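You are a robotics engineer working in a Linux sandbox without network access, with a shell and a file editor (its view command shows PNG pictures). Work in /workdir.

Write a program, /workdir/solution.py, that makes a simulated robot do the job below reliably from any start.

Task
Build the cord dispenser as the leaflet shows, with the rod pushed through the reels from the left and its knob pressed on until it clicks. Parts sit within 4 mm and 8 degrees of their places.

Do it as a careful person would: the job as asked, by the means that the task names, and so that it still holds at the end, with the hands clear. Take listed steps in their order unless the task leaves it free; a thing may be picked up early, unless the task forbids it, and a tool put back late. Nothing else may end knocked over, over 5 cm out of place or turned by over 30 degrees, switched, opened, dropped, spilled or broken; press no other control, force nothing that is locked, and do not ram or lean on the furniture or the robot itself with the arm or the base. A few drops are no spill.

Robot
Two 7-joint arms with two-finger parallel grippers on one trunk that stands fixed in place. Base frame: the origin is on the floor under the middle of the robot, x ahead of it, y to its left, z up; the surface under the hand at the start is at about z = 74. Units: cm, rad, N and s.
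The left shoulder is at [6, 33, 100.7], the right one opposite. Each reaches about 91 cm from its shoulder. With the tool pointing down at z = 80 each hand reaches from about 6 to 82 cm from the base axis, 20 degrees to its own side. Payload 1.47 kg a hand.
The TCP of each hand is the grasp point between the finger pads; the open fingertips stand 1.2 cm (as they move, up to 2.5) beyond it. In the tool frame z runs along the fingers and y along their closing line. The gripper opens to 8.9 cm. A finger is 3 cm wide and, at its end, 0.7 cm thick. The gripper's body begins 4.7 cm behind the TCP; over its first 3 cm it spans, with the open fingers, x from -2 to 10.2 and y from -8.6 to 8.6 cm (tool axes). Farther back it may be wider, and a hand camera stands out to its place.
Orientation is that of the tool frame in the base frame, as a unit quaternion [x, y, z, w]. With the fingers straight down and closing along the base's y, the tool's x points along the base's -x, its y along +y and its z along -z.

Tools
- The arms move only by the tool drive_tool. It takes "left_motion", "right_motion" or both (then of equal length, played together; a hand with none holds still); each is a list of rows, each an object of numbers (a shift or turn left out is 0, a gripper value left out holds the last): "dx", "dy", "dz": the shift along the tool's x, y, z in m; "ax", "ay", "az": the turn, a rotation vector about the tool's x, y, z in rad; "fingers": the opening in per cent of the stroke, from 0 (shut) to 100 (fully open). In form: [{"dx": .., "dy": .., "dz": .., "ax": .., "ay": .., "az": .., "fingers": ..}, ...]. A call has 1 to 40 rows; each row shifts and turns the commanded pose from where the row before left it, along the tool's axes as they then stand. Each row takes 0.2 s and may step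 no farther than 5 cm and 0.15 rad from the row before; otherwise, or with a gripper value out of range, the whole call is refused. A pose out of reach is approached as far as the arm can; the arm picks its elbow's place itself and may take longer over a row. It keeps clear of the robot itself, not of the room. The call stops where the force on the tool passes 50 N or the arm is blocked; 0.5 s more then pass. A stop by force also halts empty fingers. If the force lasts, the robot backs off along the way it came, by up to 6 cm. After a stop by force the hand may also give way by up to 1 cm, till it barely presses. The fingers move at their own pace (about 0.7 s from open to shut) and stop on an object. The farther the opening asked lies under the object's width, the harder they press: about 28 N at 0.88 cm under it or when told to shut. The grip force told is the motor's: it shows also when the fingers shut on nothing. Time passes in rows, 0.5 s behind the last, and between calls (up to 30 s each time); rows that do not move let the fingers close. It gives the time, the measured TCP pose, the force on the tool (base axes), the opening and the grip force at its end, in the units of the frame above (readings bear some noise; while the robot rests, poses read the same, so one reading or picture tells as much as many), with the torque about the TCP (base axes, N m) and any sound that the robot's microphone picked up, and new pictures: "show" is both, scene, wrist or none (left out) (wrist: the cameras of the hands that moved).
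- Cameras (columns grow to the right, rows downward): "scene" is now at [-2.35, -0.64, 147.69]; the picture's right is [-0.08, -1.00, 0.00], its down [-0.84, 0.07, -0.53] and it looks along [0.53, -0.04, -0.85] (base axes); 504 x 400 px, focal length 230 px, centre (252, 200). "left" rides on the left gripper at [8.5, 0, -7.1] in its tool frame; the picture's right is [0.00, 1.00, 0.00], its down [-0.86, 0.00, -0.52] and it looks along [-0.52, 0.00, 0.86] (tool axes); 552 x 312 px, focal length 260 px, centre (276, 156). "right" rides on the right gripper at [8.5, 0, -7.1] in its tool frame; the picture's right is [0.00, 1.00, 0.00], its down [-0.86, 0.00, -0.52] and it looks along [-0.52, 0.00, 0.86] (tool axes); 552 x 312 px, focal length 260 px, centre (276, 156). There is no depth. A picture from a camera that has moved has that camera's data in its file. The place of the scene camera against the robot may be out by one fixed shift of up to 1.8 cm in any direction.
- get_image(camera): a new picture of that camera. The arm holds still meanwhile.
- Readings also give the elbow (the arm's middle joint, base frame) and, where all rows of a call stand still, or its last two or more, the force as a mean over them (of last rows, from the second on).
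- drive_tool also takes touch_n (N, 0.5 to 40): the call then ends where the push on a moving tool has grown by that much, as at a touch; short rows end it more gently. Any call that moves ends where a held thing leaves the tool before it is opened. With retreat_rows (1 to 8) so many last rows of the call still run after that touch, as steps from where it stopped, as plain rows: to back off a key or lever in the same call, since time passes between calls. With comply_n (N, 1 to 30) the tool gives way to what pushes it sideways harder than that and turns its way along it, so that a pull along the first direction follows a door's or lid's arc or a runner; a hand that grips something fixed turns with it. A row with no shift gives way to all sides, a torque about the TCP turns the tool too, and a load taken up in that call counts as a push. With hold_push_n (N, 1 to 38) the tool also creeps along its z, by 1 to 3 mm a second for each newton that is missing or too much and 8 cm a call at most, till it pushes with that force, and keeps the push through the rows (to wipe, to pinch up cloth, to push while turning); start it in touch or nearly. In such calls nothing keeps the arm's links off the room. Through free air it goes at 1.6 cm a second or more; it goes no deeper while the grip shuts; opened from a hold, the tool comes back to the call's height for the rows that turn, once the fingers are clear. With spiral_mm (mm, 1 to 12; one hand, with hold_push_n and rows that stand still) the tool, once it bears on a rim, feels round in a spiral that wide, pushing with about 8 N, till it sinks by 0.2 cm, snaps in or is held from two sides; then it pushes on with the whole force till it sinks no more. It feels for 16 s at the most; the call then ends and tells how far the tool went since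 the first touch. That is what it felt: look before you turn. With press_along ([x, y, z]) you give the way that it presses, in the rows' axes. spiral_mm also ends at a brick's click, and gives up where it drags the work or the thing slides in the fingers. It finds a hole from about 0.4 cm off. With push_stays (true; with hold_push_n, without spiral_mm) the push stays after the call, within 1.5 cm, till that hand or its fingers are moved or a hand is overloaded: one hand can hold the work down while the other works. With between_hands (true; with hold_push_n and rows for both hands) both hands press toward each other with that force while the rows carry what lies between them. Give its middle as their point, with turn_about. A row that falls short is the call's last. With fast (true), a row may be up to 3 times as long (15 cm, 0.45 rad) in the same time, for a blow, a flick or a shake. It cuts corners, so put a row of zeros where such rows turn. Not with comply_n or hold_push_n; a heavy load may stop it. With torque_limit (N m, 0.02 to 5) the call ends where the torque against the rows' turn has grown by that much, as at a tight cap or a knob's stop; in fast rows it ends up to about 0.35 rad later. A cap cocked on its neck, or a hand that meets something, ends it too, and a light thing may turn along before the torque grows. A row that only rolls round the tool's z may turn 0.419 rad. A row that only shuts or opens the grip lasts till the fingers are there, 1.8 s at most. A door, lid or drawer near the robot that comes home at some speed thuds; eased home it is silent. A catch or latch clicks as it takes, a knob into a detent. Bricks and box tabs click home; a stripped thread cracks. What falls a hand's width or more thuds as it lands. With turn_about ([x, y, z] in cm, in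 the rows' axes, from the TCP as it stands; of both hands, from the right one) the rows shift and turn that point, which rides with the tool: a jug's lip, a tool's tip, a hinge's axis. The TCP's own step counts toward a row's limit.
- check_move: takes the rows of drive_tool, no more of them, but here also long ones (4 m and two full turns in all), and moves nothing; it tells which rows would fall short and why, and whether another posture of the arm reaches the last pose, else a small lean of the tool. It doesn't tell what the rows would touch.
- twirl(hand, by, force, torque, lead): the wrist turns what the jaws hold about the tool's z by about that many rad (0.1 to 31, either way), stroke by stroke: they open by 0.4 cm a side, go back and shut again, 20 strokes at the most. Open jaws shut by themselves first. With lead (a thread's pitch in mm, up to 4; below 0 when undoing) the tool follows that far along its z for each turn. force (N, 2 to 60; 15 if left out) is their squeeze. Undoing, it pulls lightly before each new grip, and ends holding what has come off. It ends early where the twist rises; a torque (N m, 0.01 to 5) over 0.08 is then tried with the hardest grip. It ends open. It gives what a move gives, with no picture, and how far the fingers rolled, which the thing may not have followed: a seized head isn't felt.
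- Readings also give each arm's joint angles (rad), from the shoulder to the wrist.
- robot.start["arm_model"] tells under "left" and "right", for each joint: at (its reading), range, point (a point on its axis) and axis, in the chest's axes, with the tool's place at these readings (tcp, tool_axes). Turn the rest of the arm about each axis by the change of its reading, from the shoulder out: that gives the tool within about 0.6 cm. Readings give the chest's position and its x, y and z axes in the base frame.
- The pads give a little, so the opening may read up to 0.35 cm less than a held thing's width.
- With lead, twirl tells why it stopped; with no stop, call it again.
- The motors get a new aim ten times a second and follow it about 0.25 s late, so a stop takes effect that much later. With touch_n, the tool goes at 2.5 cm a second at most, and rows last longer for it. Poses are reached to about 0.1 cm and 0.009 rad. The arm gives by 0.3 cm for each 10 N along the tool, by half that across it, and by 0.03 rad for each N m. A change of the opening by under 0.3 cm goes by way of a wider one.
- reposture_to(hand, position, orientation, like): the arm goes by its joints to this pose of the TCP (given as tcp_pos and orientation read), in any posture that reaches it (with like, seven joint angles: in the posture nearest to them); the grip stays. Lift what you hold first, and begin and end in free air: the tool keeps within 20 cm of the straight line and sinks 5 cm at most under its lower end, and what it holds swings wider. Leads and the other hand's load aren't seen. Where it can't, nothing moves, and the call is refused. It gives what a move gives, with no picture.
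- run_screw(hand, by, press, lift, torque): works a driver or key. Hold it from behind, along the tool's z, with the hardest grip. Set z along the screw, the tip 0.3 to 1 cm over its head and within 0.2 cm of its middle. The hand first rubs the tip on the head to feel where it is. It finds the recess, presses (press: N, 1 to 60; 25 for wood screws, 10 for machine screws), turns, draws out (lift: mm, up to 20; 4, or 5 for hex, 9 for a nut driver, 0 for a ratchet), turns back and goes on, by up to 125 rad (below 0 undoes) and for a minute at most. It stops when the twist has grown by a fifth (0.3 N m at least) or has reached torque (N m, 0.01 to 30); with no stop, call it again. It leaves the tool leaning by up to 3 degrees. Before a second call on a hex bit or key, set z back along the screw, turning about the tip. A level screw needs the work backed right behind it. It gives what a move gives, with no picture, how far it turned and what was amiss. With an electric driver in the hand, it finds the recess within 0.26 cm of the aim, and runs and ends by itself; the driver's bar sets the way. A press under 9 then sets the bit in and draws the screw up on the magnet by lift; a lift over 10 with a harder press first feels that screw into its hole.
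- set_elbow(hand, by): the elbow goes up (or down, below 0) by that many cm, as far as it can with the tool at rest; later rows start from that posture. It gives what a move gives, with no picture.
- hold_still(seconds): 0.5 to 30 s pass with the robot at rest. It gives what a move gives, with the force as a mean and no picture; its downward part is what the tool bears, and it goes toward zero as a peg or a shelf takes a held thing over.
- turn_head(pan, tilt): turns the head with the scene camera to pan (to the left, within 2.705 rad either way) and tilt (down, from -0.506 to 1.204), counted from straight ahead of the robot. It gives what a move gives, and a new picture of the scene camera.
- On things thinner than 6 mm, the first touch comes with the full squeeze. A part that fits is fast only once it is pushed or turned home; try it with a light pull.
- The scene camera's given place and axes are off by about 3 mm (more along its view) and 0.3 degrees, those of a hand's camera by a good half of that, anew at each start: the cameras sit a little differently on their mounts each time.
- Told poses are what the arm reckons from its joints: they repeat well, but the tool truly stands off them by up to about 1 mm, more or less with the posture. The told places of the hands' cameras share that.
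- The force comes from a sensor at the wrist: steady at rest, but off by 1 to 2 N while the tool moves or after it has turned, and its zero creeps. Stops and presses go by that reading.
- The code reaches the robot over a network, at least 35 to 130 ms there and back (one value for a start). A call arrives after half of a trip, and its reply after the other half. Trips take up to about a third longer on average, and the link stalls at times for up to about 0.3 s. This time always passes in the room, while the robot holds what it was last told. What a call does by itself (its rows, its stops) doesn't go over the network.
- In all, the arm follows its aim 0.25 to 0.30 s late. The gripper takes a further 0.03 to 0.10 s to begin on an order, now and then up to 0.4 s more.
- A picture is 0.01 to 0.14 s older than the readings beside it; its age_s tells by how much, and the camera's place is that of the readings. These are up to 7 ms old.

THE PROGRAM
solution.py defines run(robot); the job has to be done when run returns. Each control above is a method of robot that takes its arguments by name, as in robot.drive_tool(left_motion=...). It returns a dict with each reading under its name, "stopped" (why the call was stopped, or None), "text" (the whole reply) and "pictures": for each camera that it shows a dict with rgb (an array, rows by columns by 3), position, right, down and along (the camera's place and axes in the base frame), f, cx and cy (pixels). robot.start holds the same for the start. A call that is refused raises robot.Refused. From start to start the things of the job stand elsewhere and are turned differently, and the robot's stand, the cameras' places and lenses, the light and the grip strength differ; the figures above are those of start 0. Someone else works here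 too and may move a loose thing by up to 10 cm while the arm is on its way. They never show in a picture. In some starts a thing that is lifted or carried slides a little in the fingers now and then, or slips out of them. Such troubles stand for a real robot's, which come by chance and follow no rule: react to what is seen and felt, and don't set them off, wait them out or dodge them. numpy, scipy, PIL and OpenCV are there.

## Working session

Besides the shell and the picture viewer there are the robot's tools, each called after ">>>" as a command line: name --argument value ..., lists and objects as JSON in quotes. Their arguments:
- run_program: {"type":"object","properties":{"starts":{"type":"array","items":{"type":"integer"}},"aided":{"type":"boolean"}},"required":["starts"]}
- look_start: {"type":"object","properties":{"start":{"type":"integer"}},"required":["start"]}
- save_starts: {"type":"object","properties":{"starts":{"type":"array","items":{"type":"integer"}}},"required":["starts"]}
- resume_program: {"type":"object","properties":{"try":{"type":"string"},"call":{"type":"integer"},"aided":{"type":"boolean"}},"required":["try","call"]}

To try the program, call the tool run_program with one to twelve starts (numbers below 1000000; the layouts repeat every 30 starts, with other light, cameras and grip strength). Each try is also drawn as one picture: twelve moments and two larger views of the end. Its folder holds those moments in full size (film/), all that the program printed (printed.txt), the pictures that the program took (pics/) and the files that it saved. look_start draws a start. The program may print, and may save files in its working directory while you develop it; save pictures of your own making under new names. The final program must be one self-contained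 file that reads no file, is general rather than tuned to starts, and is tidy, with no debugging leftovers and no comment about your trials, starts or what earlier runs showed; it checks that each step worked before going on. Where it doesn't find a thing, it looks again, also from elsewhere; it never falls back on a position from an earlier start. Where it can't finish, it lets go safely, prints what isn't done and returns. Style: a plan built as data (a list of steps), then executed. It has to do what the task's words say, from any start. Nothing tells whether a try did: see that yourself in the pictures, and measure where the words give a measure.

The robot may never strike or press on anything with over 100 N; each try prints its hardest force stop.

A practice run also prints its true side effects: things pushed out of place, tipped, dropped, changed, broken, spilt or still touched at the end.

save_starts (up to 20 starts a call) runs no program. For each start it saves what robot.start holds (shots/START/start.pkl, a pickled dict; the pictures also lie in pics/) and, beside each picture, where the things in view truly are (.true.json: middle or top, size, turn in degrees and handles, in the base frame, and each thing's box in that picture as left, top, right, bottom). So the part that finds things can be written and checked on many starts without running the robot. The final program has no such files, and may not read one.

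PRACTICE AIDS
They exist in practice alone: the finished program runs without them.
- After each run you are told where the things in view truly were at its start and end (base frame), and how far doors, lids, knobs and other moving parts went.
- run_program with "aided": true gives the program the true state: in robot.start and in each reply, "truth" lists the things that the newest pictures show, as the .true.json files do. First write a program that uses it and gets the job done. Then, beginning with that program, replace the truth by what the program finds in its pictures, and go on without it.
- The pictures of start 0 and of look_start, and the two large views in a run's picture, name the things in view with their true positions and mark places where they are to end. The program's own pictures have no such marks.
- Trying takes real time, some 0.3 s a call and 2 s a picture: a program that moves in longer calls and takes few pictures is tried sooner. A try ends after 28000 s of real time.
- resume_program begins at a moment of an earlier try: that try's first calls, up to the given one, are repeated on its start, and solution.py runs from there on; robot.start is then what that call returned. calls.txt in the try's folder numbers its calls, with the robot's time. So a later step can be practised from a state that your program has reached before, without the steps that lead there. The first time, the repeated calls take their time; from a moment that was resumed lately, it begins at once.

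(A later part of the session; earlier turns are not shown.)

View /tmp/m.png

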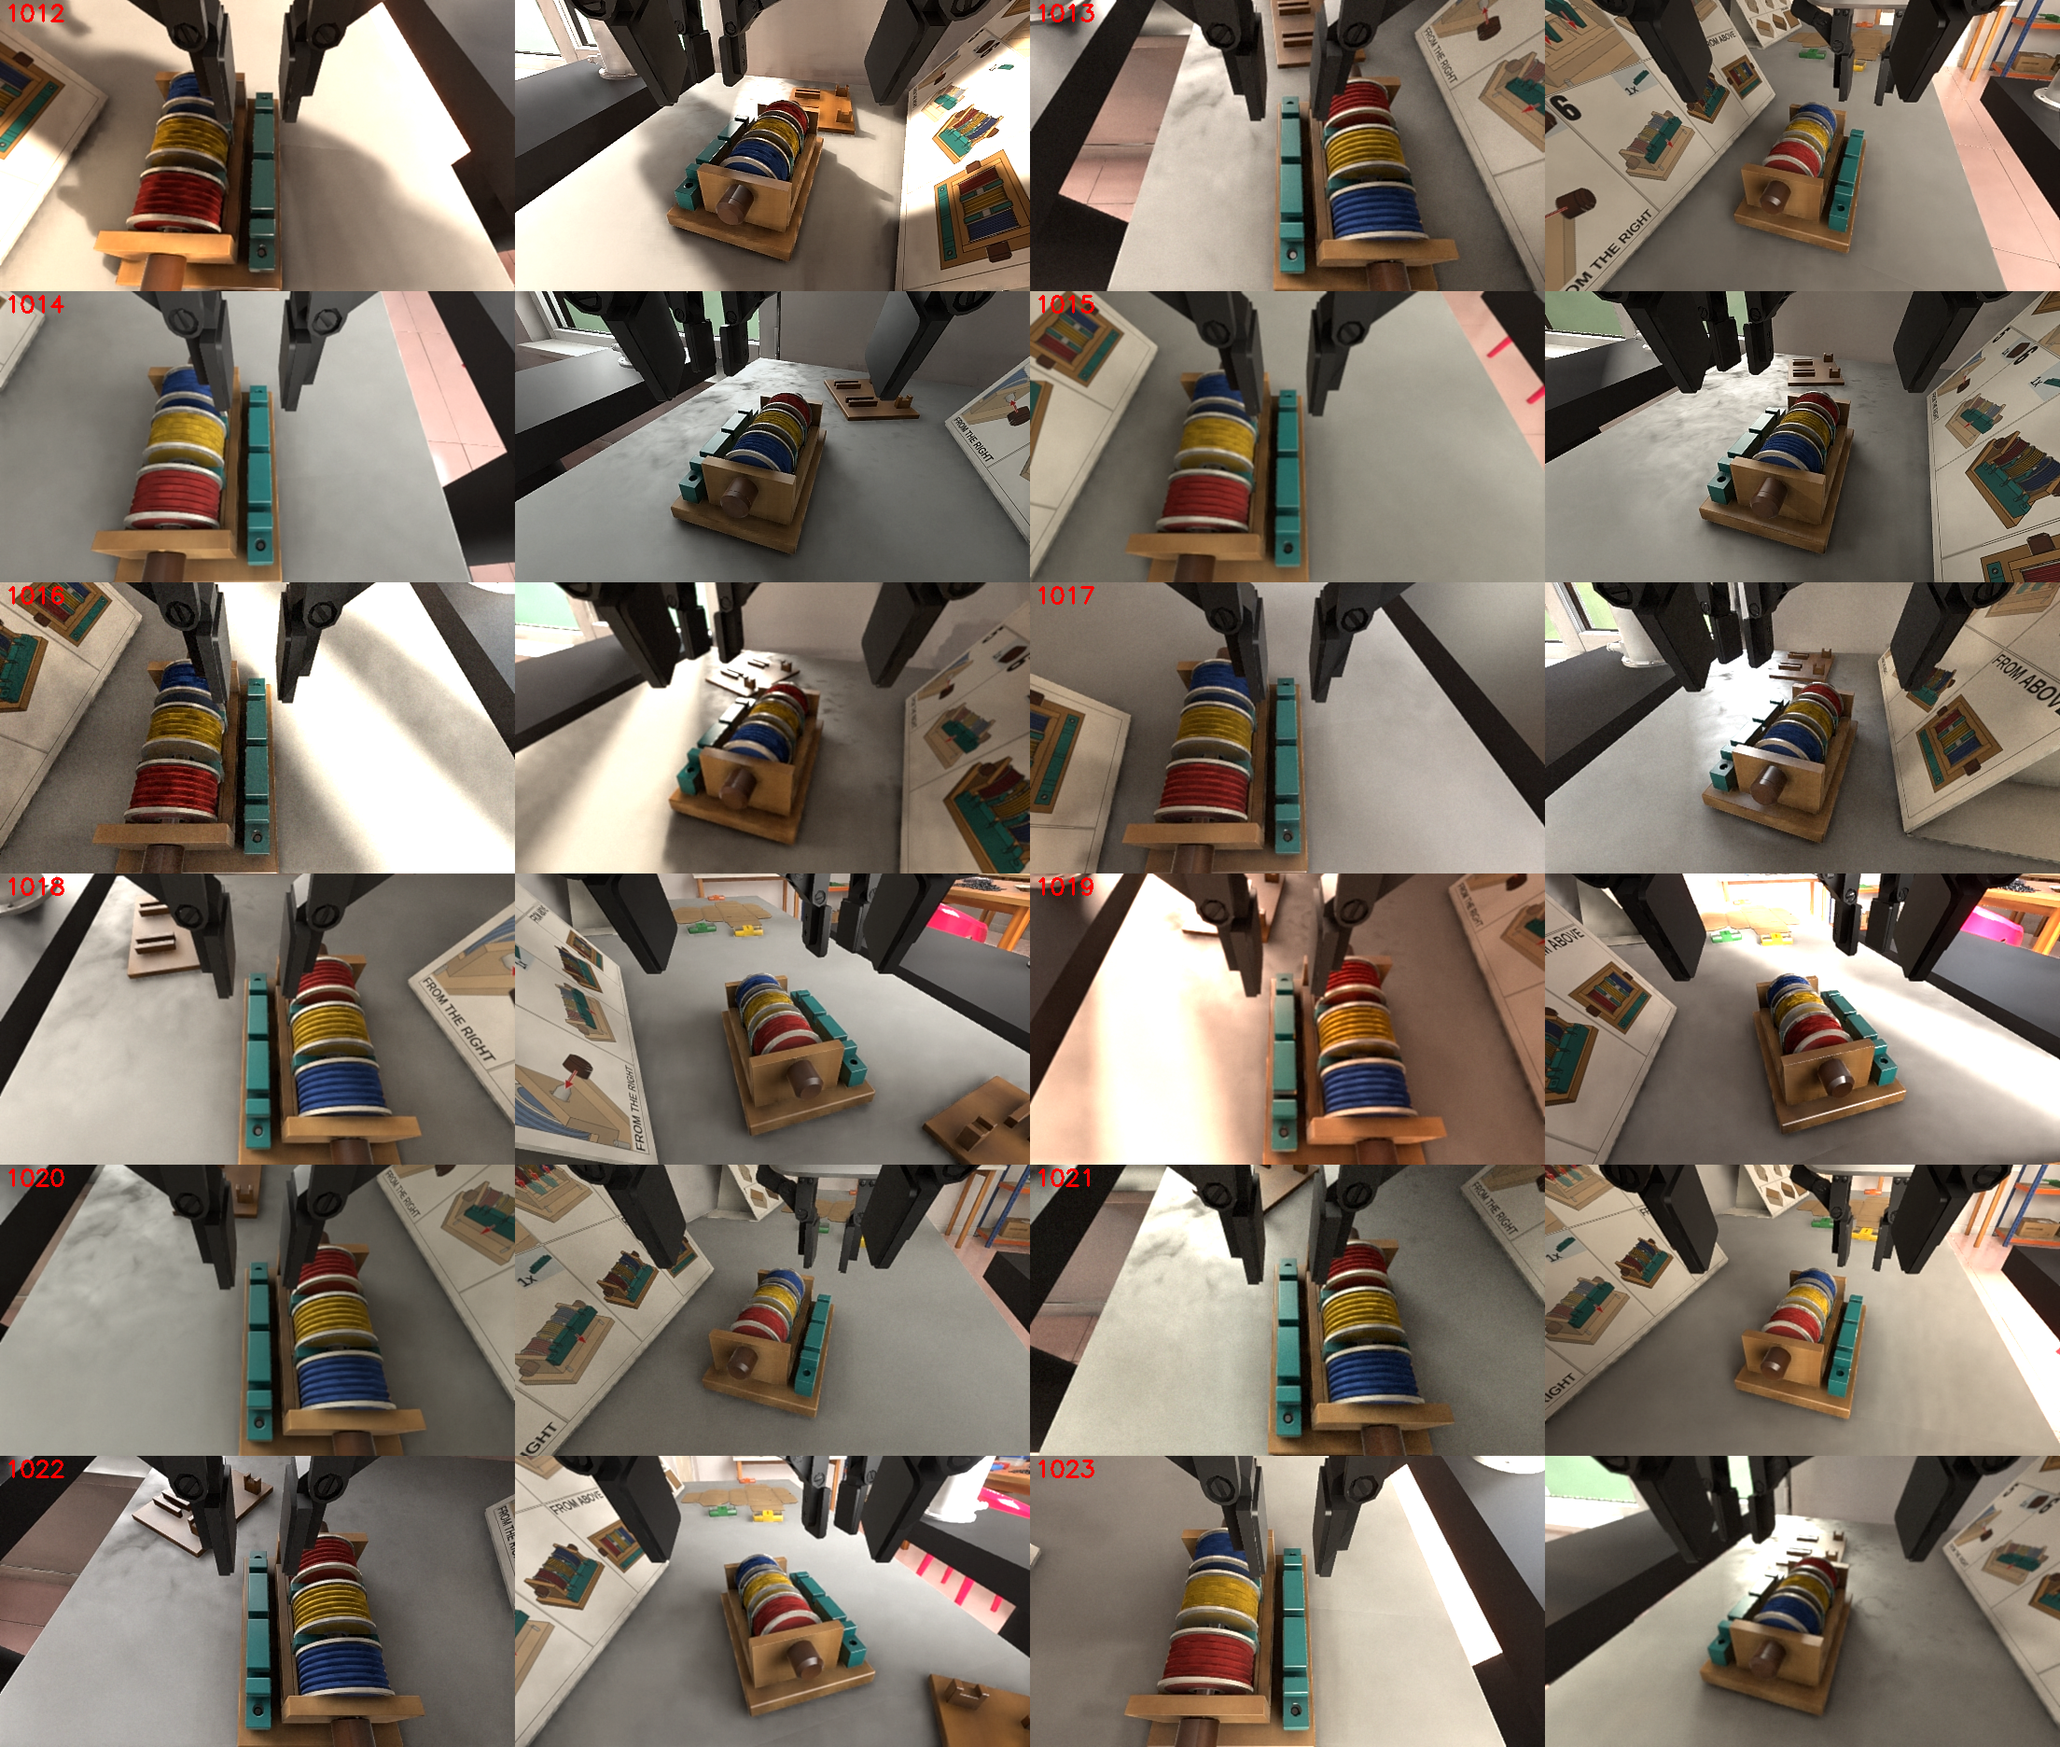

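```bash
cd /workdir; cmp solution.py /tmp/solution_037.py && echo same; wc -l solution.py; python3 -m py_compile solution.py && echo compiles; cat dev/lastviews.py | head -40
```

```text
same
2130 solution.py
compiles
import sys,glob,cv2,numpy as np
rows=[]
for d in sorted(glob.glob(f'/workdir/runs/{sys.argv[1]}*')):
    if len(sys.argv)>2 and d.split('start')[-1] not in sys.argv[2:]: continue
    fs=sorted(glob.glob(d+'/pics/*.png'),key=lambda f:int(f.split('/')[-1].split('_')[0]))[-2:]
    ims=[np.ascontiguousarray(cv2.imread(f)[::-1,::-1]) for f in fs]
    im=np.hstack(ims); im=np.clip(im*(110/max(60,np.median(im))),0,255).astype(np.uint8)
    cv2.putText(im,d.split('start')[-1],(5,22),0,0.8,(0,0,255),2); rows.append(im)
if len(rows)%2: rows.append(rows[0]*0)
cv2.imwrite('/tmp/m.png',np.vstack([np.hstack(rows[i:i+2]) for i in range(0,len(rows),2)]))
```

>>> run_program --starts '[1024,1025,1026,1027,1028,1029]'

```text
start 1024: the program ran to its end; ended at 531 s after 299 calls; force stops 0; side effects: none; picture: runs/039_start1024/film.png
truly, at the start (base frame, cm): dispenser base middle [46.8, 3.8, 77.1], turned -95.0 degrees; divider middle [41.2, 27.8, 76.6], turned -106.0 degrees; divider middle [39.2, 21.1, 76.6], turned -106.0 degrees; red cord reel middle [39.5, -28.8, 75.5], turned -100.0 degrees; yellow cord reel middle [51.3, -17.2, 75.5], turned -178.0 degrees; blue cord reel middle [41.5, -17.8, 75.5], turned 111.0 degrees; reel rod middle [46.2, 23.8, 76.7], turned -17.0 degrees; cord comb middle [33.9, -2.6, 75.5], turned 70.0 degrees; rod knob middle [53.9, -30.5, 75.1], turned 92.0 degrees; parts rest middle [42.3, 23.8, 75.4], turned -106.0 degrees; leaflet middle [69.1, -1.6, 87.3], turned -99.0 degrees; yellow sample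 case middle [40.0, -42.5, 74.8], turned -6.0 degrees; green sample case middle [52.0, -49.5, 74.8], turned 5.0 degrees
truly, at the end (base frame, cm): dispenser base middle [46.0, 3.6, 77.1], turned -99.0 degrees; divider middle [47.5, 5.5, 77.4], turned -99.0 degrees; divider middle [46.8, 1.3, 77.4], turned -99.0 degrees; red cord reel middle [47.7, 7.4, 78.7], turned 171.0 degrees; yellow cord reel middle [47.1, 3.2, 78.7], turned -9.0 degrees; blue cord reel middle [46.5, -0.8, 78.7], turned -9.0 degrees; reel rod middle [47.2, 3.7, 78.9], turned -9.0 degrees; cord comb middle [41.7, 4.3, 77.1], turned 81.0 degrees; rod knob middle [45.9, -4.7, 78.9], turned -9.0 degrees; parts rest middle [42.3, 23.8, 75.4], turned -107.0 degrees; yellow sample case middle [40.0, -42.5, 74.8], turned -6.0 degrees; brown mailer left inner wall middle [38.7, -53.6, 74.1], turned to 0.0 degrees (shut 90.0, open 0.0); green sample case middle [52.0, -49.5, 74.8], turned 5.0 degrees; brown mailer left wall top middle [38.7, -57.0, 74.1], turned to 0.0 degrees (shut 90.0, open 0.0); leaflet middle [69.1, -1.6, 87.3], turned -99.0 degrees; brown mailer left outer wall middle [38.7, -60.5, 74.1], turned to -0.0 degrees (shut 90.0, open 0.0)
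truly, parts that move: brown mailer left inner wall turns from 90 (shut) to 0 (open) degrees: 0 at the start, 0 to 0 on the way, 0 at the end; brown mailer left wall top turns from 90 (shut) to 0 (open) degrees: 0 at the start, 0 to 0 on the way, 0 at the end; brown mailer left outer wall turns from 90 (shut) to 0 (open) degrees: -0 at the start, -0 to -0 on the way, -0 at the end; brown mailer left back ear turns from 90 (shut) to 0 (open) degrees: 0 at the start, 0 to 0 on the way, 0 at the end; brown mailer left front ear turns from 90 (shut) to 0 (open) degrees: -0 at the start, -0 to -0 on the way, -0 at the end
Trouble on the way to 'comb on its pins': the comb is not between the fingers.

start 1025: the program ran to its end; ended at 535 s after 316 calls; force stops 0; side effects: none; picture: runs/039_start1025/film.png
truly, at the start (base frame, cm): dispenser base middle [40.0, 2.0, 77.1], turned -165.0 degrees; divider middle [45.1, 25.9, 76.6], turned -121.0 degrees; divider middle [41.4, 19.9, 76.6], turned -121.0 degrees; red cord reel middle [49.3, -26.3, 75.5], turned -167.0 degrees; yellow cord reel middle [58.7, 3.0, 75.5], turned 72.0 degrees; blue cord reel middle [40.8, -12.4, 75.5], turned -133.0 degrees; reel rod middle [48.9, 20.8, 76.7], turned -31.0 degrees; cord comb middle [57.7, -13.3, 75.5], turned -174.0 degrees; rod knob middle [55.9, -29.3, 75.1], turned 8.0 degrees; parts rest middle [45.2, 21.8, 75.4], turned -121.0 degrees; leaflet middle [76.8, -3.7, 87.3], turned -89.0 degrees; yellow sample case middle [45.0, -42.5, 74.8], turned -6.0 degrees
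truly, at the end (base frame, cm): dispenser base middle [37.3, 2.5, 77.1], turned -91.0 degrees; divider middle [38.5, 4.6, 77.4], turned -91.0 degrees; divider middle [38.4, 0.3, 77.4], turned -91.0 degrees; red cord reel middle [38.5, 6.5, 78.7], turned 179.0 degrees; yellow cord reel middle [38.4, 2.2, 78.7], turned 179.0 degrees; blue cord reel middle [38.4, -1.9, 78.7], turned -1.0 degrees; reel rod middle [38.5, 2.8, 78.9], turned -1.0 degrees; cord comb middle [33.1, 2.6, 77.1], turned 89.0 degrees; rod knob middle [38.3, -5.7, 78.9], turned -1.0 degrees; parts rest middle [45.2, 21.8, 75.4], turned -121.0 degrees; yellow sample case middle [45.0, -42.5, 74.8], turned -6.0 degrees; brown mailer left inner wall middle [43.7, -53.6, 74.1], turned to 0.0 degrees (shut 90.0, open 0.0); brown mailer left wall top middle [43.7, -57.0, 74.1], turned to 0.0 degrees (shut 90.0, open 0.0); brown mailer left outer wall middle [43.7, -60.5, 74.1], turned to -0.0 degrees (shut 90.0, open 0.0); brown mailer left front ear middle [35.2, -61.6, 74.1], turned to -0.0 degrees (shut 90.0, open 0.0); brown mailer left back ear middle [52.1, -61.6, 74.1], turned to 0.0 degrees (shut 90.0, open 0.0)
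truly, parts that move: brown mailer left inner wall turns from 90 (shut) to 0 (open) degrees: 0 at the start, 0 to 0 on the way, 0 at the end; brown mailer left wall top turns from 90 (shut) to 0 (open) degrees: 0 at the start, 0 to 0 on the way, 0 at the end; brown mailer left outer wall turns from 90 (shut) to 0 (open) degrees: -0 at the start, -0 to -0 on the way, -0 at the end; brown mailer left front ear turns from 90 (shut) to 0 (open) degrees: -0 at the start, -0 to -0 on the way, -0 at the end; brown mailer left back ear turns from 90 (shut) to 0 (open) degrees: 0 at the start, 0 to 0 on the way, 0 at the end

start 1026: the program ran to its end; ended at 615 s after 341 calls; force stops 0; side effects: none; picture: runs/039_start1026/film.png
truly, at the start (base frame, cm): dispenser base middle [46.8, 12.8, 77.1], turned -69.0 degrees; divider middle [41.6, 38.5, 76.6], turned -121.0 degrees; divider middle [38.0, 32.5, 76.6], turned -121.0 degrees; red cord reel middle [29.3, -14.3, 75.5], turned 87.0 degrees; yellow cord reel middle [51.4, -7.9, 75.5], turned -122.0 degrees; blue cord reel middle [37.0, -8.5, 75.5], turned -83.0 degrees; reel rod middle [45.5, 33.4, 76.7], turned -31.0 degrees; cord comb middle [32.7, 4.6, 75.5], turned 80.0 degrees; rod knob middle [51.7, -18.8, 75.1], turned 9.0 degrees; parts rest middle [41.7, 34.4, 75.4], turned -121.0 degrees; yellow sample case middle [40.0, -32.5, 74.8], turned -6.0 degrees; leaflet middle [70.6, 16.3, 87.3], turned -90.0 degrees; green sample case middle [52.0, -39.5, 74.8], turned 5.0 degrees; brown mailer left inner wall middle [38.7, -43.6, 74.1], turned to 0.0 degrees (shut 90.0, open 0.0)
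truly, at the end (base frame, cm): dispenser base middle [46.8, 12.2, 77.1], turned -90.0 degrees; divider middle [48.0, 14.3, 77.4], turned -90.0 degrees; divider middle [48.0, 10.1, 77.4], turned -90.0 degrees; red cord reel middle [48.0, 16.2, 78.7], turned 0.0 degrees; yellow cord reel middle [47.9, 12.0, 78.7], turned 180.0 degrees; blue cord reel middle [47.9, 7.8, 78.7], turned 180.0 degrees; reel rod middle [48.0, 12.5, 78.9], turned 0.0 degrees; cord comb middle [42.6, 12.2, 77.1], turned 90.0 degrees; rod knob middle [47.9, 4.1, 78.9], turned 0.0 degrees; yellow sample case middle [40.0, -32.5, 74.8], turned -6.0 degrees; parts rest middle [41.7, 34.4, 75.4], turned -121.0 degrees; brown mailer left inner wall middle [38.7, -43.6, 74.1], turned to 0.0 degrees (shut 90.0, open 0.0); brown mailer left wall top middle [38.7, -47.0, 74.1], turned to 0.0 degrees (shut 90.0, open 0.0); green sample case middle [52.0, -39.5, 74.8], turned 5.0 degrees; leaflet middle [70.6, 16.3, 87.3], turned -90.0 degrees; brown mailer left outer wall middle [38.7, -50.5, 74.1], turned to -0.0 degrees (shut 90.0, open 0.0)
truly, parts that move: brown mailer left inner wall turns from 90 (shut) to 0 (open) degrees: 0 at the start, 0 to 0 on the way, 0 at the end; brown mailer left wall top turns from 90 (shut) to 0 (open) degrees: 0 at the start, 0 to 0 on the way, 0 at the end; brown mailer left outer wall turns from 90 (shut) to 0 (open) degrees: -0 at the start, -0 to -0 on the way, -0 at the end; brown mailer left back ear turns from 90 (shut) to 0 (open) degrees: 0 at the start, 0 to 0 on the way, 0 at the end; brown mailer left front ear turns from 90 (shut) to 0 (open) degrees: -0 at the start, -0 to -0 on the way, -0 at the end; brown mailer left lid wing turns from 90 (shut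) to 0 (open) degrees: 0 at the start, 0 to 0 on the way, 0 at the end

start 1027: the program ran to its end; ended at 521 s after 319 calls; force stops 0; side effects: none; picture: runs/039_start1027/film.png
truly, at the start (base frame, cm): dispenser base middle [50.9, 0.7, 77.1], turned -160.0 degrees; divider middle [52.1, 26.8, 76.6], turned -73.0 degrees; divider middle [54.2, 20.1, 76.6], turned -73.0 degrees; red cord reel middle [36.9, -35.1, 75.5], turned -53.0 degrees; yellow cord reel middle [59.8, -16.7, 75.5], turned -85.0 degrees; blue cord reel middle [40.5, -18.0, 75.5], turned -132.0 degrees; reel rod middle [58.5, 26.3, 76.7], turned 17.0 degrees; cord comb middle [39.2, 18.6, 75.5], turned -72.0 degrees; rod knob middle [52.8, -16.3, 75.1], turned -106.0 degrees; parts rest middle [55.3, 24.1, 75.4], turned -73.0 degrees
truly, at the end (base frame, cm): dispenser base middle [45.1, -1.4, 77.1], turned -91.0 degrees; divider middle [46.4, 0.7, 77.4], turned -91.0 degrees; divider middle [46.3, -3.6, 77.4], turned -91.0 degrees; red cord reel middle [46.3, 2.6, 78.7], turned -1.0 degrees; yellow cord reel middle [46.3, -1.7, 78.7], turned 179.0 degrees; blue cord reel middle [46.3, -5.9, 78.7], turned -1.0 degrees; reel rod middle [46.3, -1.1, 78.9], turned -1.0 degrees; cord comb middle [40.9, -1.4, 77.1], turned -90.0 degrees; rod knob middle [46.2, -9.6, 78.9], turned -1.0 degrees; parts rest middle [55.3, 24.1, 75.4], turned -73.0 degrees; yellow sample case middle [50.0, -42.5, 74.8], turned -6.0 degrees; brown mailer left inner wall middle [48.7, -53.6, 74.1], turned to 0.0 degrees (shut 90.0, open 0.0); brown mailer left front ear middle [40.3, -61.6, 74.1], turned to -0.0 degrees (shut 90.0, open 0.0); brown mailer left outer wall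 middle [48.7, -60.5, 74.1], turned to -0.0 degrees (shut 90.0, open 0.0); brown mailer left back ear middle [57.1, -61.6, 74.1], turned to 0.0 degrees (shut 90.0, open 0.0)
truly, parts that move: brown mailer left inner wall turns from 90 (shut) to 0 (open) degrees: 0 at the start, 0 to 0 on the way, 0 at the end; brown mailer left wall top turns from 90 (shut) to 0 (open) degrees: 0 at the start, 0 to 0 on the way, 0 at the end; brown mailer left front ear turns from 90 (shut) to 0 (open) degrees: -0 at the start, -0 to -0 on the way, -0 at the end; brown mailer left outer wall turns from 90 (shut) to 0 (open) degrees: -0 at the start, -0 to -0 on the way, -0 at the end; brown mailer left back ear turns from 90 (shut) to 0 (open) degrees: 0 at the start, 0 to 0 on the way, 0 at the end
Trouble on the way to 'base standing with its pins toward the robot': the base is not between the fingers.

start 1028: the program ran to its end; ended at 544 s after 317 calls; force stops 0; side effects: none; picture: runs/039_start1028/film.png
truly, at the start (base frame, cm): dispenser base middle [66.7, 2.7, 77.1], turned -92.0 degrees; divider middle [56.7, 28.3, 76.6], turned -111.0 degrees; divider middle [54.2, 21.7, 76.6], turned -111.0 degrees; red cord reel middle [53.8, -33.5, 75.5], turned 142.0 degrees; yellow cord reel middle [75.6, -15.2, 75.5], turned -18.0 degrees; blue cord reel middle [66.8, -23.9, 75.5], turned 29.0 degrees; reel rod middle [61.5, 23.9, 76.7], turned -21.0 degrees; cord comb middle [49.7, -13.1, 75.5], turned -169.0 degrees; rod knob middle [57.2, -19.2, 75.1], turned -114.0 degrees; parts rest middle [57.6, 24.2, 75.4], turned -111.0 degrees; yellow sample case middle [60.0, -42.5, 74.8], turned -6.0 degrees
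truly, at the end (base frame, cm): dispenser base middle [66.9, 2.4, 77.1], turned -93.0 degrees; divider middle [68.1, 4.5, 77.4], turned -93.0 degrees; divider middle [67.9, 0.2, 77.4], turned -93.0 degrees; red cord reel middle [68.2, 6.4, 78.7], turned 177.0 degrees; yellow cord reel middle [68.0, 2.1, 78.7], turned 177.0 degrees; blue cord reel middle [67.8, -2.0, 78.7], turned -3.0 degrees; reel rod middle [68.1, 2.7, 78.9], turned -3.0 degrees; cord comb middle [62.6, 2.7, 77.1], turned 87.0 degrees; rod knob middle [67.6, -5.8, 78.9], turned -3.0 degrees; parts rest middle [57.5, 24.2, 75.4], turned -111.0 degrees; yellow sample case middle [60.0, -42.5, 74.8], turned -6.0 degrees; brown mailer left front ear middle [50.3, -61.6, 74.1], turned to -0.0 degrees (shut 90.0, open 0.0); brown mailer left outer wall middle [58.7, -60.5, 74.1], turned to -0.0 degrees (shut 90.0, open 0.0)
truly, parts that move: brown mailer left inner wall turns from 90 (shut) to 0 (open) degrees: 0 at the start, 0 to 0 on the way, 0 at the end; brown mailer left outer wall turns from 90 (shut) to 0 (open) degrees: -0 at the start, -0 to -0 on the way, -0 at the end; brown mailer left front ear turns from 90 (shut) to 0 (open) degrees: -0 at the start, -0 to -0 on the way, -0 at the end; brown mailer left wall top turns from 90 (shut) to 0 (open) degrees: 0 at the start, 0 to 0 on the way, 0 at the end; brown mailer left back ear turns from 90 (shut) to 0 (open) degrees: 0 at the start, 0 to 0 on the way, 0 at the end
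Trouble on the way to 'comb on its pins': a part slipped out of the fingers.

start 1029: the program ran to its end; ended at 520 s after 299 calls; force stops 0; side effects: none; picture: runs/039_start1029/film.png
truly, at the start (base frame, cm): dispenser base middle [54.3, 3.9, 77.1], turned 5.0 degrees; divider middle [56.0, 28.5, 76.6], turned -74.0 degrees; divider middle [57.9, 21.7, 76.6], turned -74.0 degrees; red cord reel middle [46.6, -12.1, 75.5], turned 149.0 degrees; yellow cord reel middle [62.9, -18.7, 75.5], turned -86.0 degrees; blue cord reel middle [37.2, -10.7, 75.5], turned 41.0 degrees; reel rod middle [62.4, 27.8, 76.7], turned 15.0 degrees; cord comb middle [42.7, 18.3, 75.5], turned 88.0 degrees; rod knob middle [54.5, -25.8, 75.1], turned 78.0 degrees; yellow sample case middle [50.0, -42.5, 74.8], turned -6.0 degrees; parts rest middle [59.1, 25.7, 75.4], turned -74.0 degrees; leaflet middle [81.1, 2.9, 87.3], turned -98.0 degrees
truly, at the end (base frame, cm): dispenser base middle [54.4, 3.6, 77.1], turned -90.0 degrees; divider middle [55.6, 5.7, 77.4], turned -90.0 degrees; divider middle [55.5, 1.4, 77.4], turned -90.0 degrees; red cord reel middle [55.6, 7.6, 78.7], turned 0.0 degrees; yellow cord reel middle [55.5, 3.3, 78.7], turned 180.0 degrees; blue cord reel middle [55.5, -0.8, 78.7], turned 0.0 degrees; reel rod middle [55.6, 3.9, 78.9], turned 0.0 degrees; cord comb middle [50.2, 3.7, 77.1], turned 89.0 degrees; rod knob middle [55.5, -4.6, 78.9], turned 180.0 degrees; parts rest middle [59.0, 25.7, 75.4], turned -74.0 degrees; yellow sample case middle [50.0, -42.5, 74.8], turned -6.0 degrees; brown mailer left inner wall middle [48.7, -53.6, 74.1], turned to 0.0 degrees (shut 90.0, open 0.0); brown mailer left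 wall top middle [48.7, -57.0, 74.1], turned to 0.0 degrees (shut 90.0, open 0.0); brown mailer left front ear middle [40.3, -61.6, 74.1], turned to -0.0 degrees (shut 90.0, open 0.0); brown mailer left outer wall middle [48.7, -60.5, 74.1], turned to -0.0 degrees (shut 90.0, open 0.0); leaflet middle [81.1, 2.9, 87.3], turned -98.0 degrees
truly, parts that move: brown mailer left inner wall turns from 90 (shut) to 0 (open) degrees: 0 at the start, 0 to 0 on the way, 0 at the end; brown mailer left wall top turns from 90 (shut) to 0 (open) degrees: 0 at the start, 0 to 0 on the way, 0 at the end; brown mailer left outer wall turns from 90 (shut) to 0 (open) degrees: -0 at the start, -0 to -0 on the way, -0 at the end; brown mailer left back ear turns from 90 (shut) to 0 (open) degrees: 0 at the start, 0 to 0 on the way, 0 at the end; brown mailer left front ear turns from 90 (shut) to 0 (open) degrees: -0 at the start, -0 to -0 on the way, -0 at the end
```

```bash
cd /workdir; python3 dev/lastviews.py 039; for d in runs/039*; do echo "== $d"; cat $d/printed.txt; grep -ci click $d/calls.txt; grep -i -n "thud" $d/calls.txt | cut -c1-200; done; cat dev/offs.py | head -40
```

```text
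== runs/039_start1024
Trouble on the way to 'comb on its pins': the comb is not between the fingers.
0
== runs/039_start1025
0
== runs/039_start1026
0
== runs/039_start1027
Trouble on the way to 'base standing with its pins toward the robot': the base is not between the fingers.
0
== runs/039_start1028
Trouble on the way to 'comb on its pins': a part slipped out of the fingers.
0
== runs/039_start1029
0
import pickle,glob,sys,numpy as np,collections
np.set_printoptions(precision=2,suppress=True,linewidth=200)
S=collections.defaultdict(list)
for d in sorted(glob.glob('/workdir/runs/'+sys.argv[1]+'*')):
    try: V=pickle.load(open(d+'/views.pkl','rb'))
    except Exception: continue
    T=V[-1]['truth']; b=[t for t in T if t['name']=='dispenser base']
    if not b: continue
    b=b[0]; a=np.radians(b['yaw']); R=np.array([[np.cos(a),np.sin(a),0],[-np.sin(a),np.cos(a),0],[0,0,1]]); row=[]
    for t in T:
        l=R@(np.array(t['centre'])-b['centre'])+[0,0,3.1]
        if abs(l[0])<10 and abs(l[1])<6 and t is not b:
            n=t['name']+('L' if l[0]<0 else 'R')*(t['name']=='divider'); S[n].append(np.r_[l,t['tilt']])
for n,v in S.items():
    v=np.array(v); print('%-17s n%d mean'%(n,len(v)),v.mean(0),'sd',v.std(0),'min',v.min(0),'max',v.max(0))
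```

View /tmp/m.png

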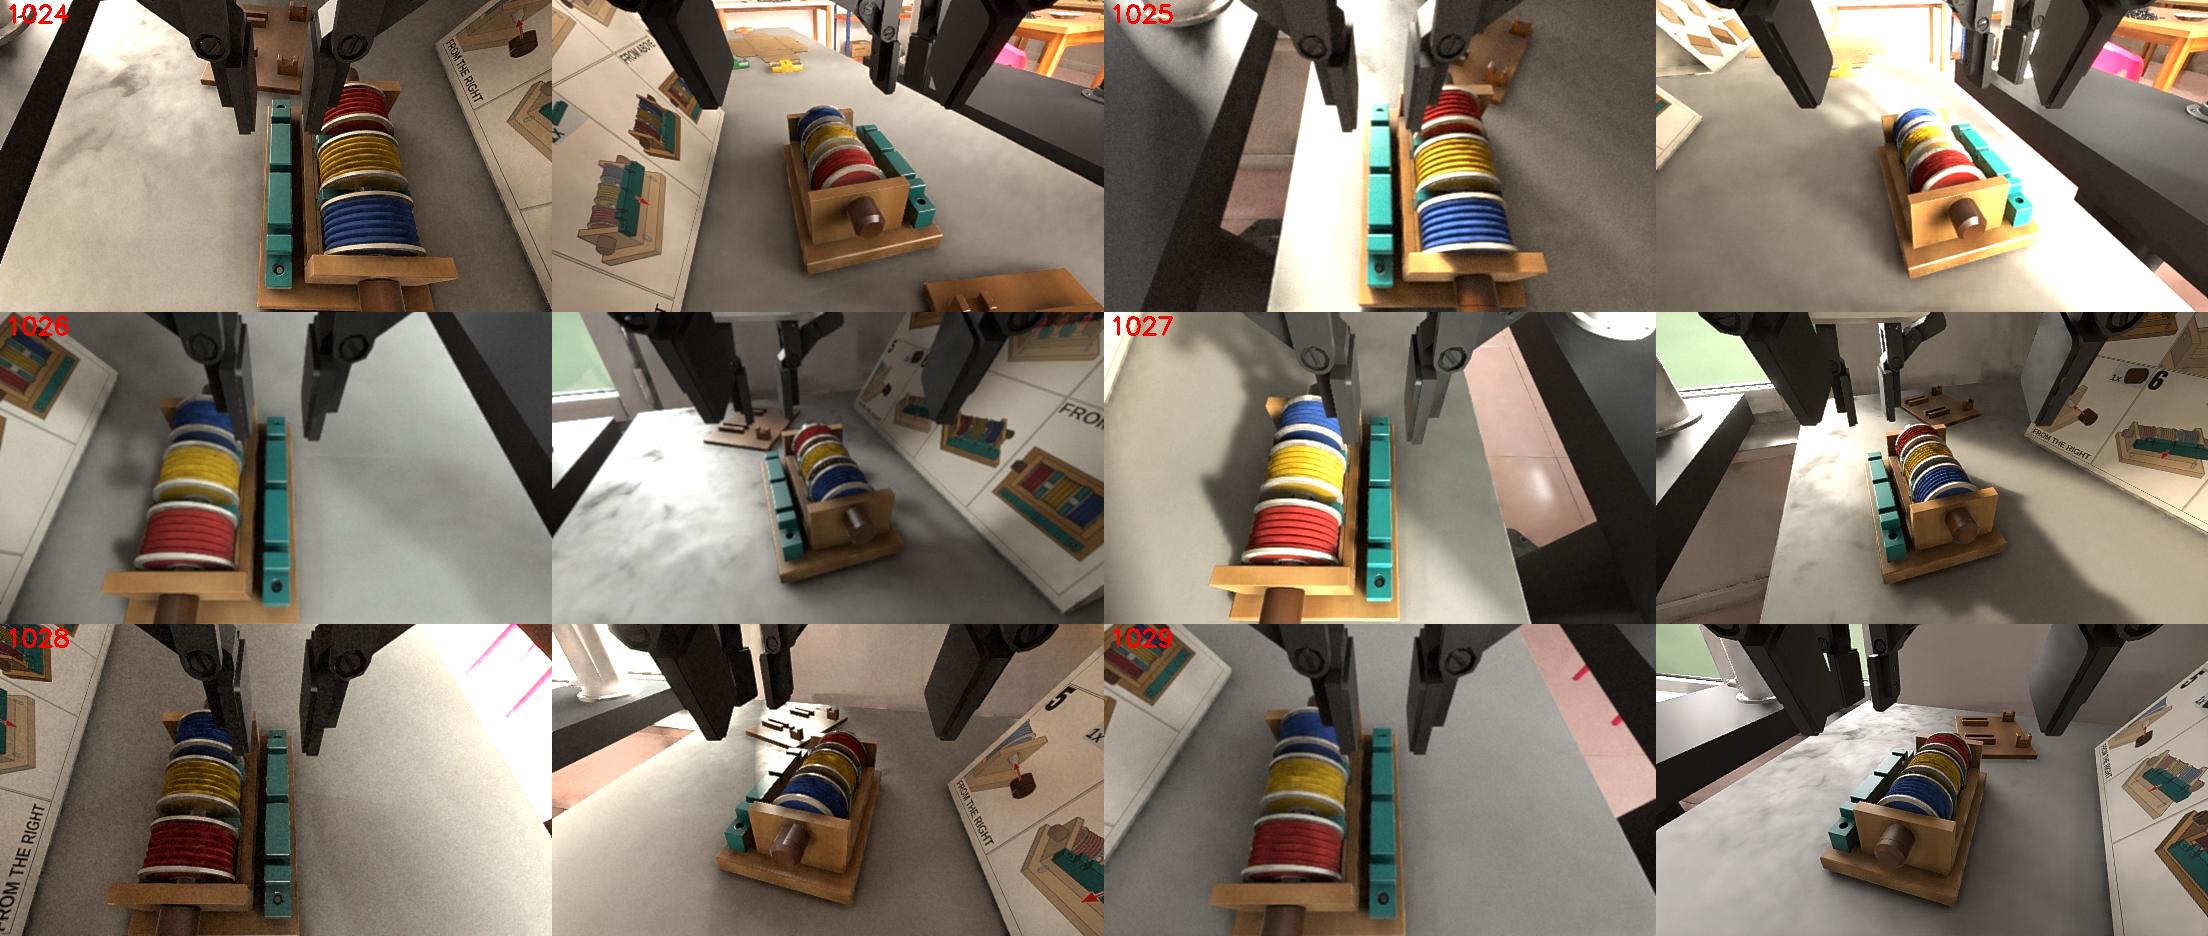

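```bash
cd /workdir; grep -n -i "click" solution.py; head -5 runs/039_start1024/calls.txt | cut -c1-200; echo; grep -n "Not done" -B25 -A6 solution.py | tail -80
```

```text
1748:        self.clicked = False
1753:        strokes = [HEADROOM] + ROD_ROOM * (not self.is_seated("rod")) + KNOB_ROOM * (not self.knob_clicked())
1755:                 if name not in PARTS or (name == "comb" and not self.knob_clicked())]
2031:        """Presses the knob on in short steps until it clicks or the push gets hard."""
2035:            self.clicked |= any("snap" in sound or "click" in sound for sound in self.body.sounds[heard:])
2036:            if self.clicked or reply["stopped"] or arm.force @ axle > 24:
2042:    def knob_clicked(self, name="knob"):
2043:        return self.clicked and self.knob_started(name)
2050:        self.clicked = False
2065:    def click_knob(self, name):
2099:    Step("knob pressed on until it clicks", Job.knob_clicked, Job.click_knob, ("knob",)),
1 5.9 s drive_tool
2 6.9 s drive_tool
3 7.0 s get_image
4 9.4 s drive_tool
5 11.0 s reposture_to

2105-
2106-
2107-def undone(job, plan):
2108-    return [step for step in plan if not step.done(job, *step.part)]
2109-
2110-
2111-def carry_out(job, plan):
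2112-    """Always works on the first step that is not done, so that it goes back where something came undone."""
2113-    tries = collections.Counter()
2114-    while (steps := undone(job, plan)) and tries[steps[0]] < PATIENCE:
2115-        step = steps[0]
2116-        tries[step] += 1
2117-        try:
2118-            step.action(job, *step.part, *step.details)
2119-        except SETBACKS as trouble:
2120-            print(f"Trouble on the way to '{step.outcome}': {trouble}.")
2121-            with contextlib.suppress(*SETBACKS):
2122-                job.recover(put_down=tries[step] % 3 == 0)
2123-
2124-
2125-def run(robot):
2126-    job = Job(robot)
2127-    carry_out(job, PLAN)
2128-    if undone(job, PLAN):
2129-        carry_out(job, PLAN[-1:])
2130:        print("Not done:", "; ".join(step.outcome for step in undone(job, PLAN)))
```

```bash
cd /workdir; for d in runs/037* runs/038* runs/039*; do if [ -s $d/printed.txt ]; then echo "== $d"; cat $d/printed.txt; fi; done
```

```text
== runs/037_start1002
Trouble on the way to 'base standing with its pins toward the robot': a part slipped out of the fingers.
== runs/037_start1004
Trouble on the way to 'comb on its pins': the left hand met something on its way.
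== runs/037_start1007
Trouble on the way to 'base standing with its pins toward the robot': a part slipped out of the fingers.
Trouble on the way to 'first divider in its slot': the first divider is not where it was.
Trouble on the way to 'comb on its pins': a part slipped out of the fingers.
== runs/037_start1009
Trouble on the way to 'base standing with its pins toward the robot': the base is not where it was.
== runs/037_start1010
Trouble on the way to 'base standing with its pins toward the robot': the base is not where it was.
== runs/038_start1014
Trouble on the way to 'knob on the rod': a part slipped out of the fingers.
== runs/038_start1018
Trouble on the way to 'first divider in its slot': a part slipped out of the fingers.
Trouble on the way to 'first divider in its slot': a part slipped out of the fingers.
== runs/038_start1021
Trouble on the way to 'comb on its pins': the comb is not between the fingers.
== runs/038_start1022
Trouble on the way to 'knob on the rod': a part slipped out of the fingers.
Trouble on the way to 'knob on the rod': the knob does not go on the rod.
Trouble on the way to 'knob on the rod': the knob does not go on the rod.
== runs/038_start1023
Trouble on the way to 'first divider in its slot': a part slipped out of the fingers.
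Trouble on the way to 'comb on its pins': a part slipped out of the fingers.
== runs/039_start1024
Trouble on the way to 'comb on its pins': the comb is not between the fingers.
== runs/039_start1027
Trouble on the way to 'base standing with its pins toward the robot': the base is not between the fingers.
== runs/039_start1028
Trouble on the way to 'comb on its pins': a part slipped out of the fingers.
```

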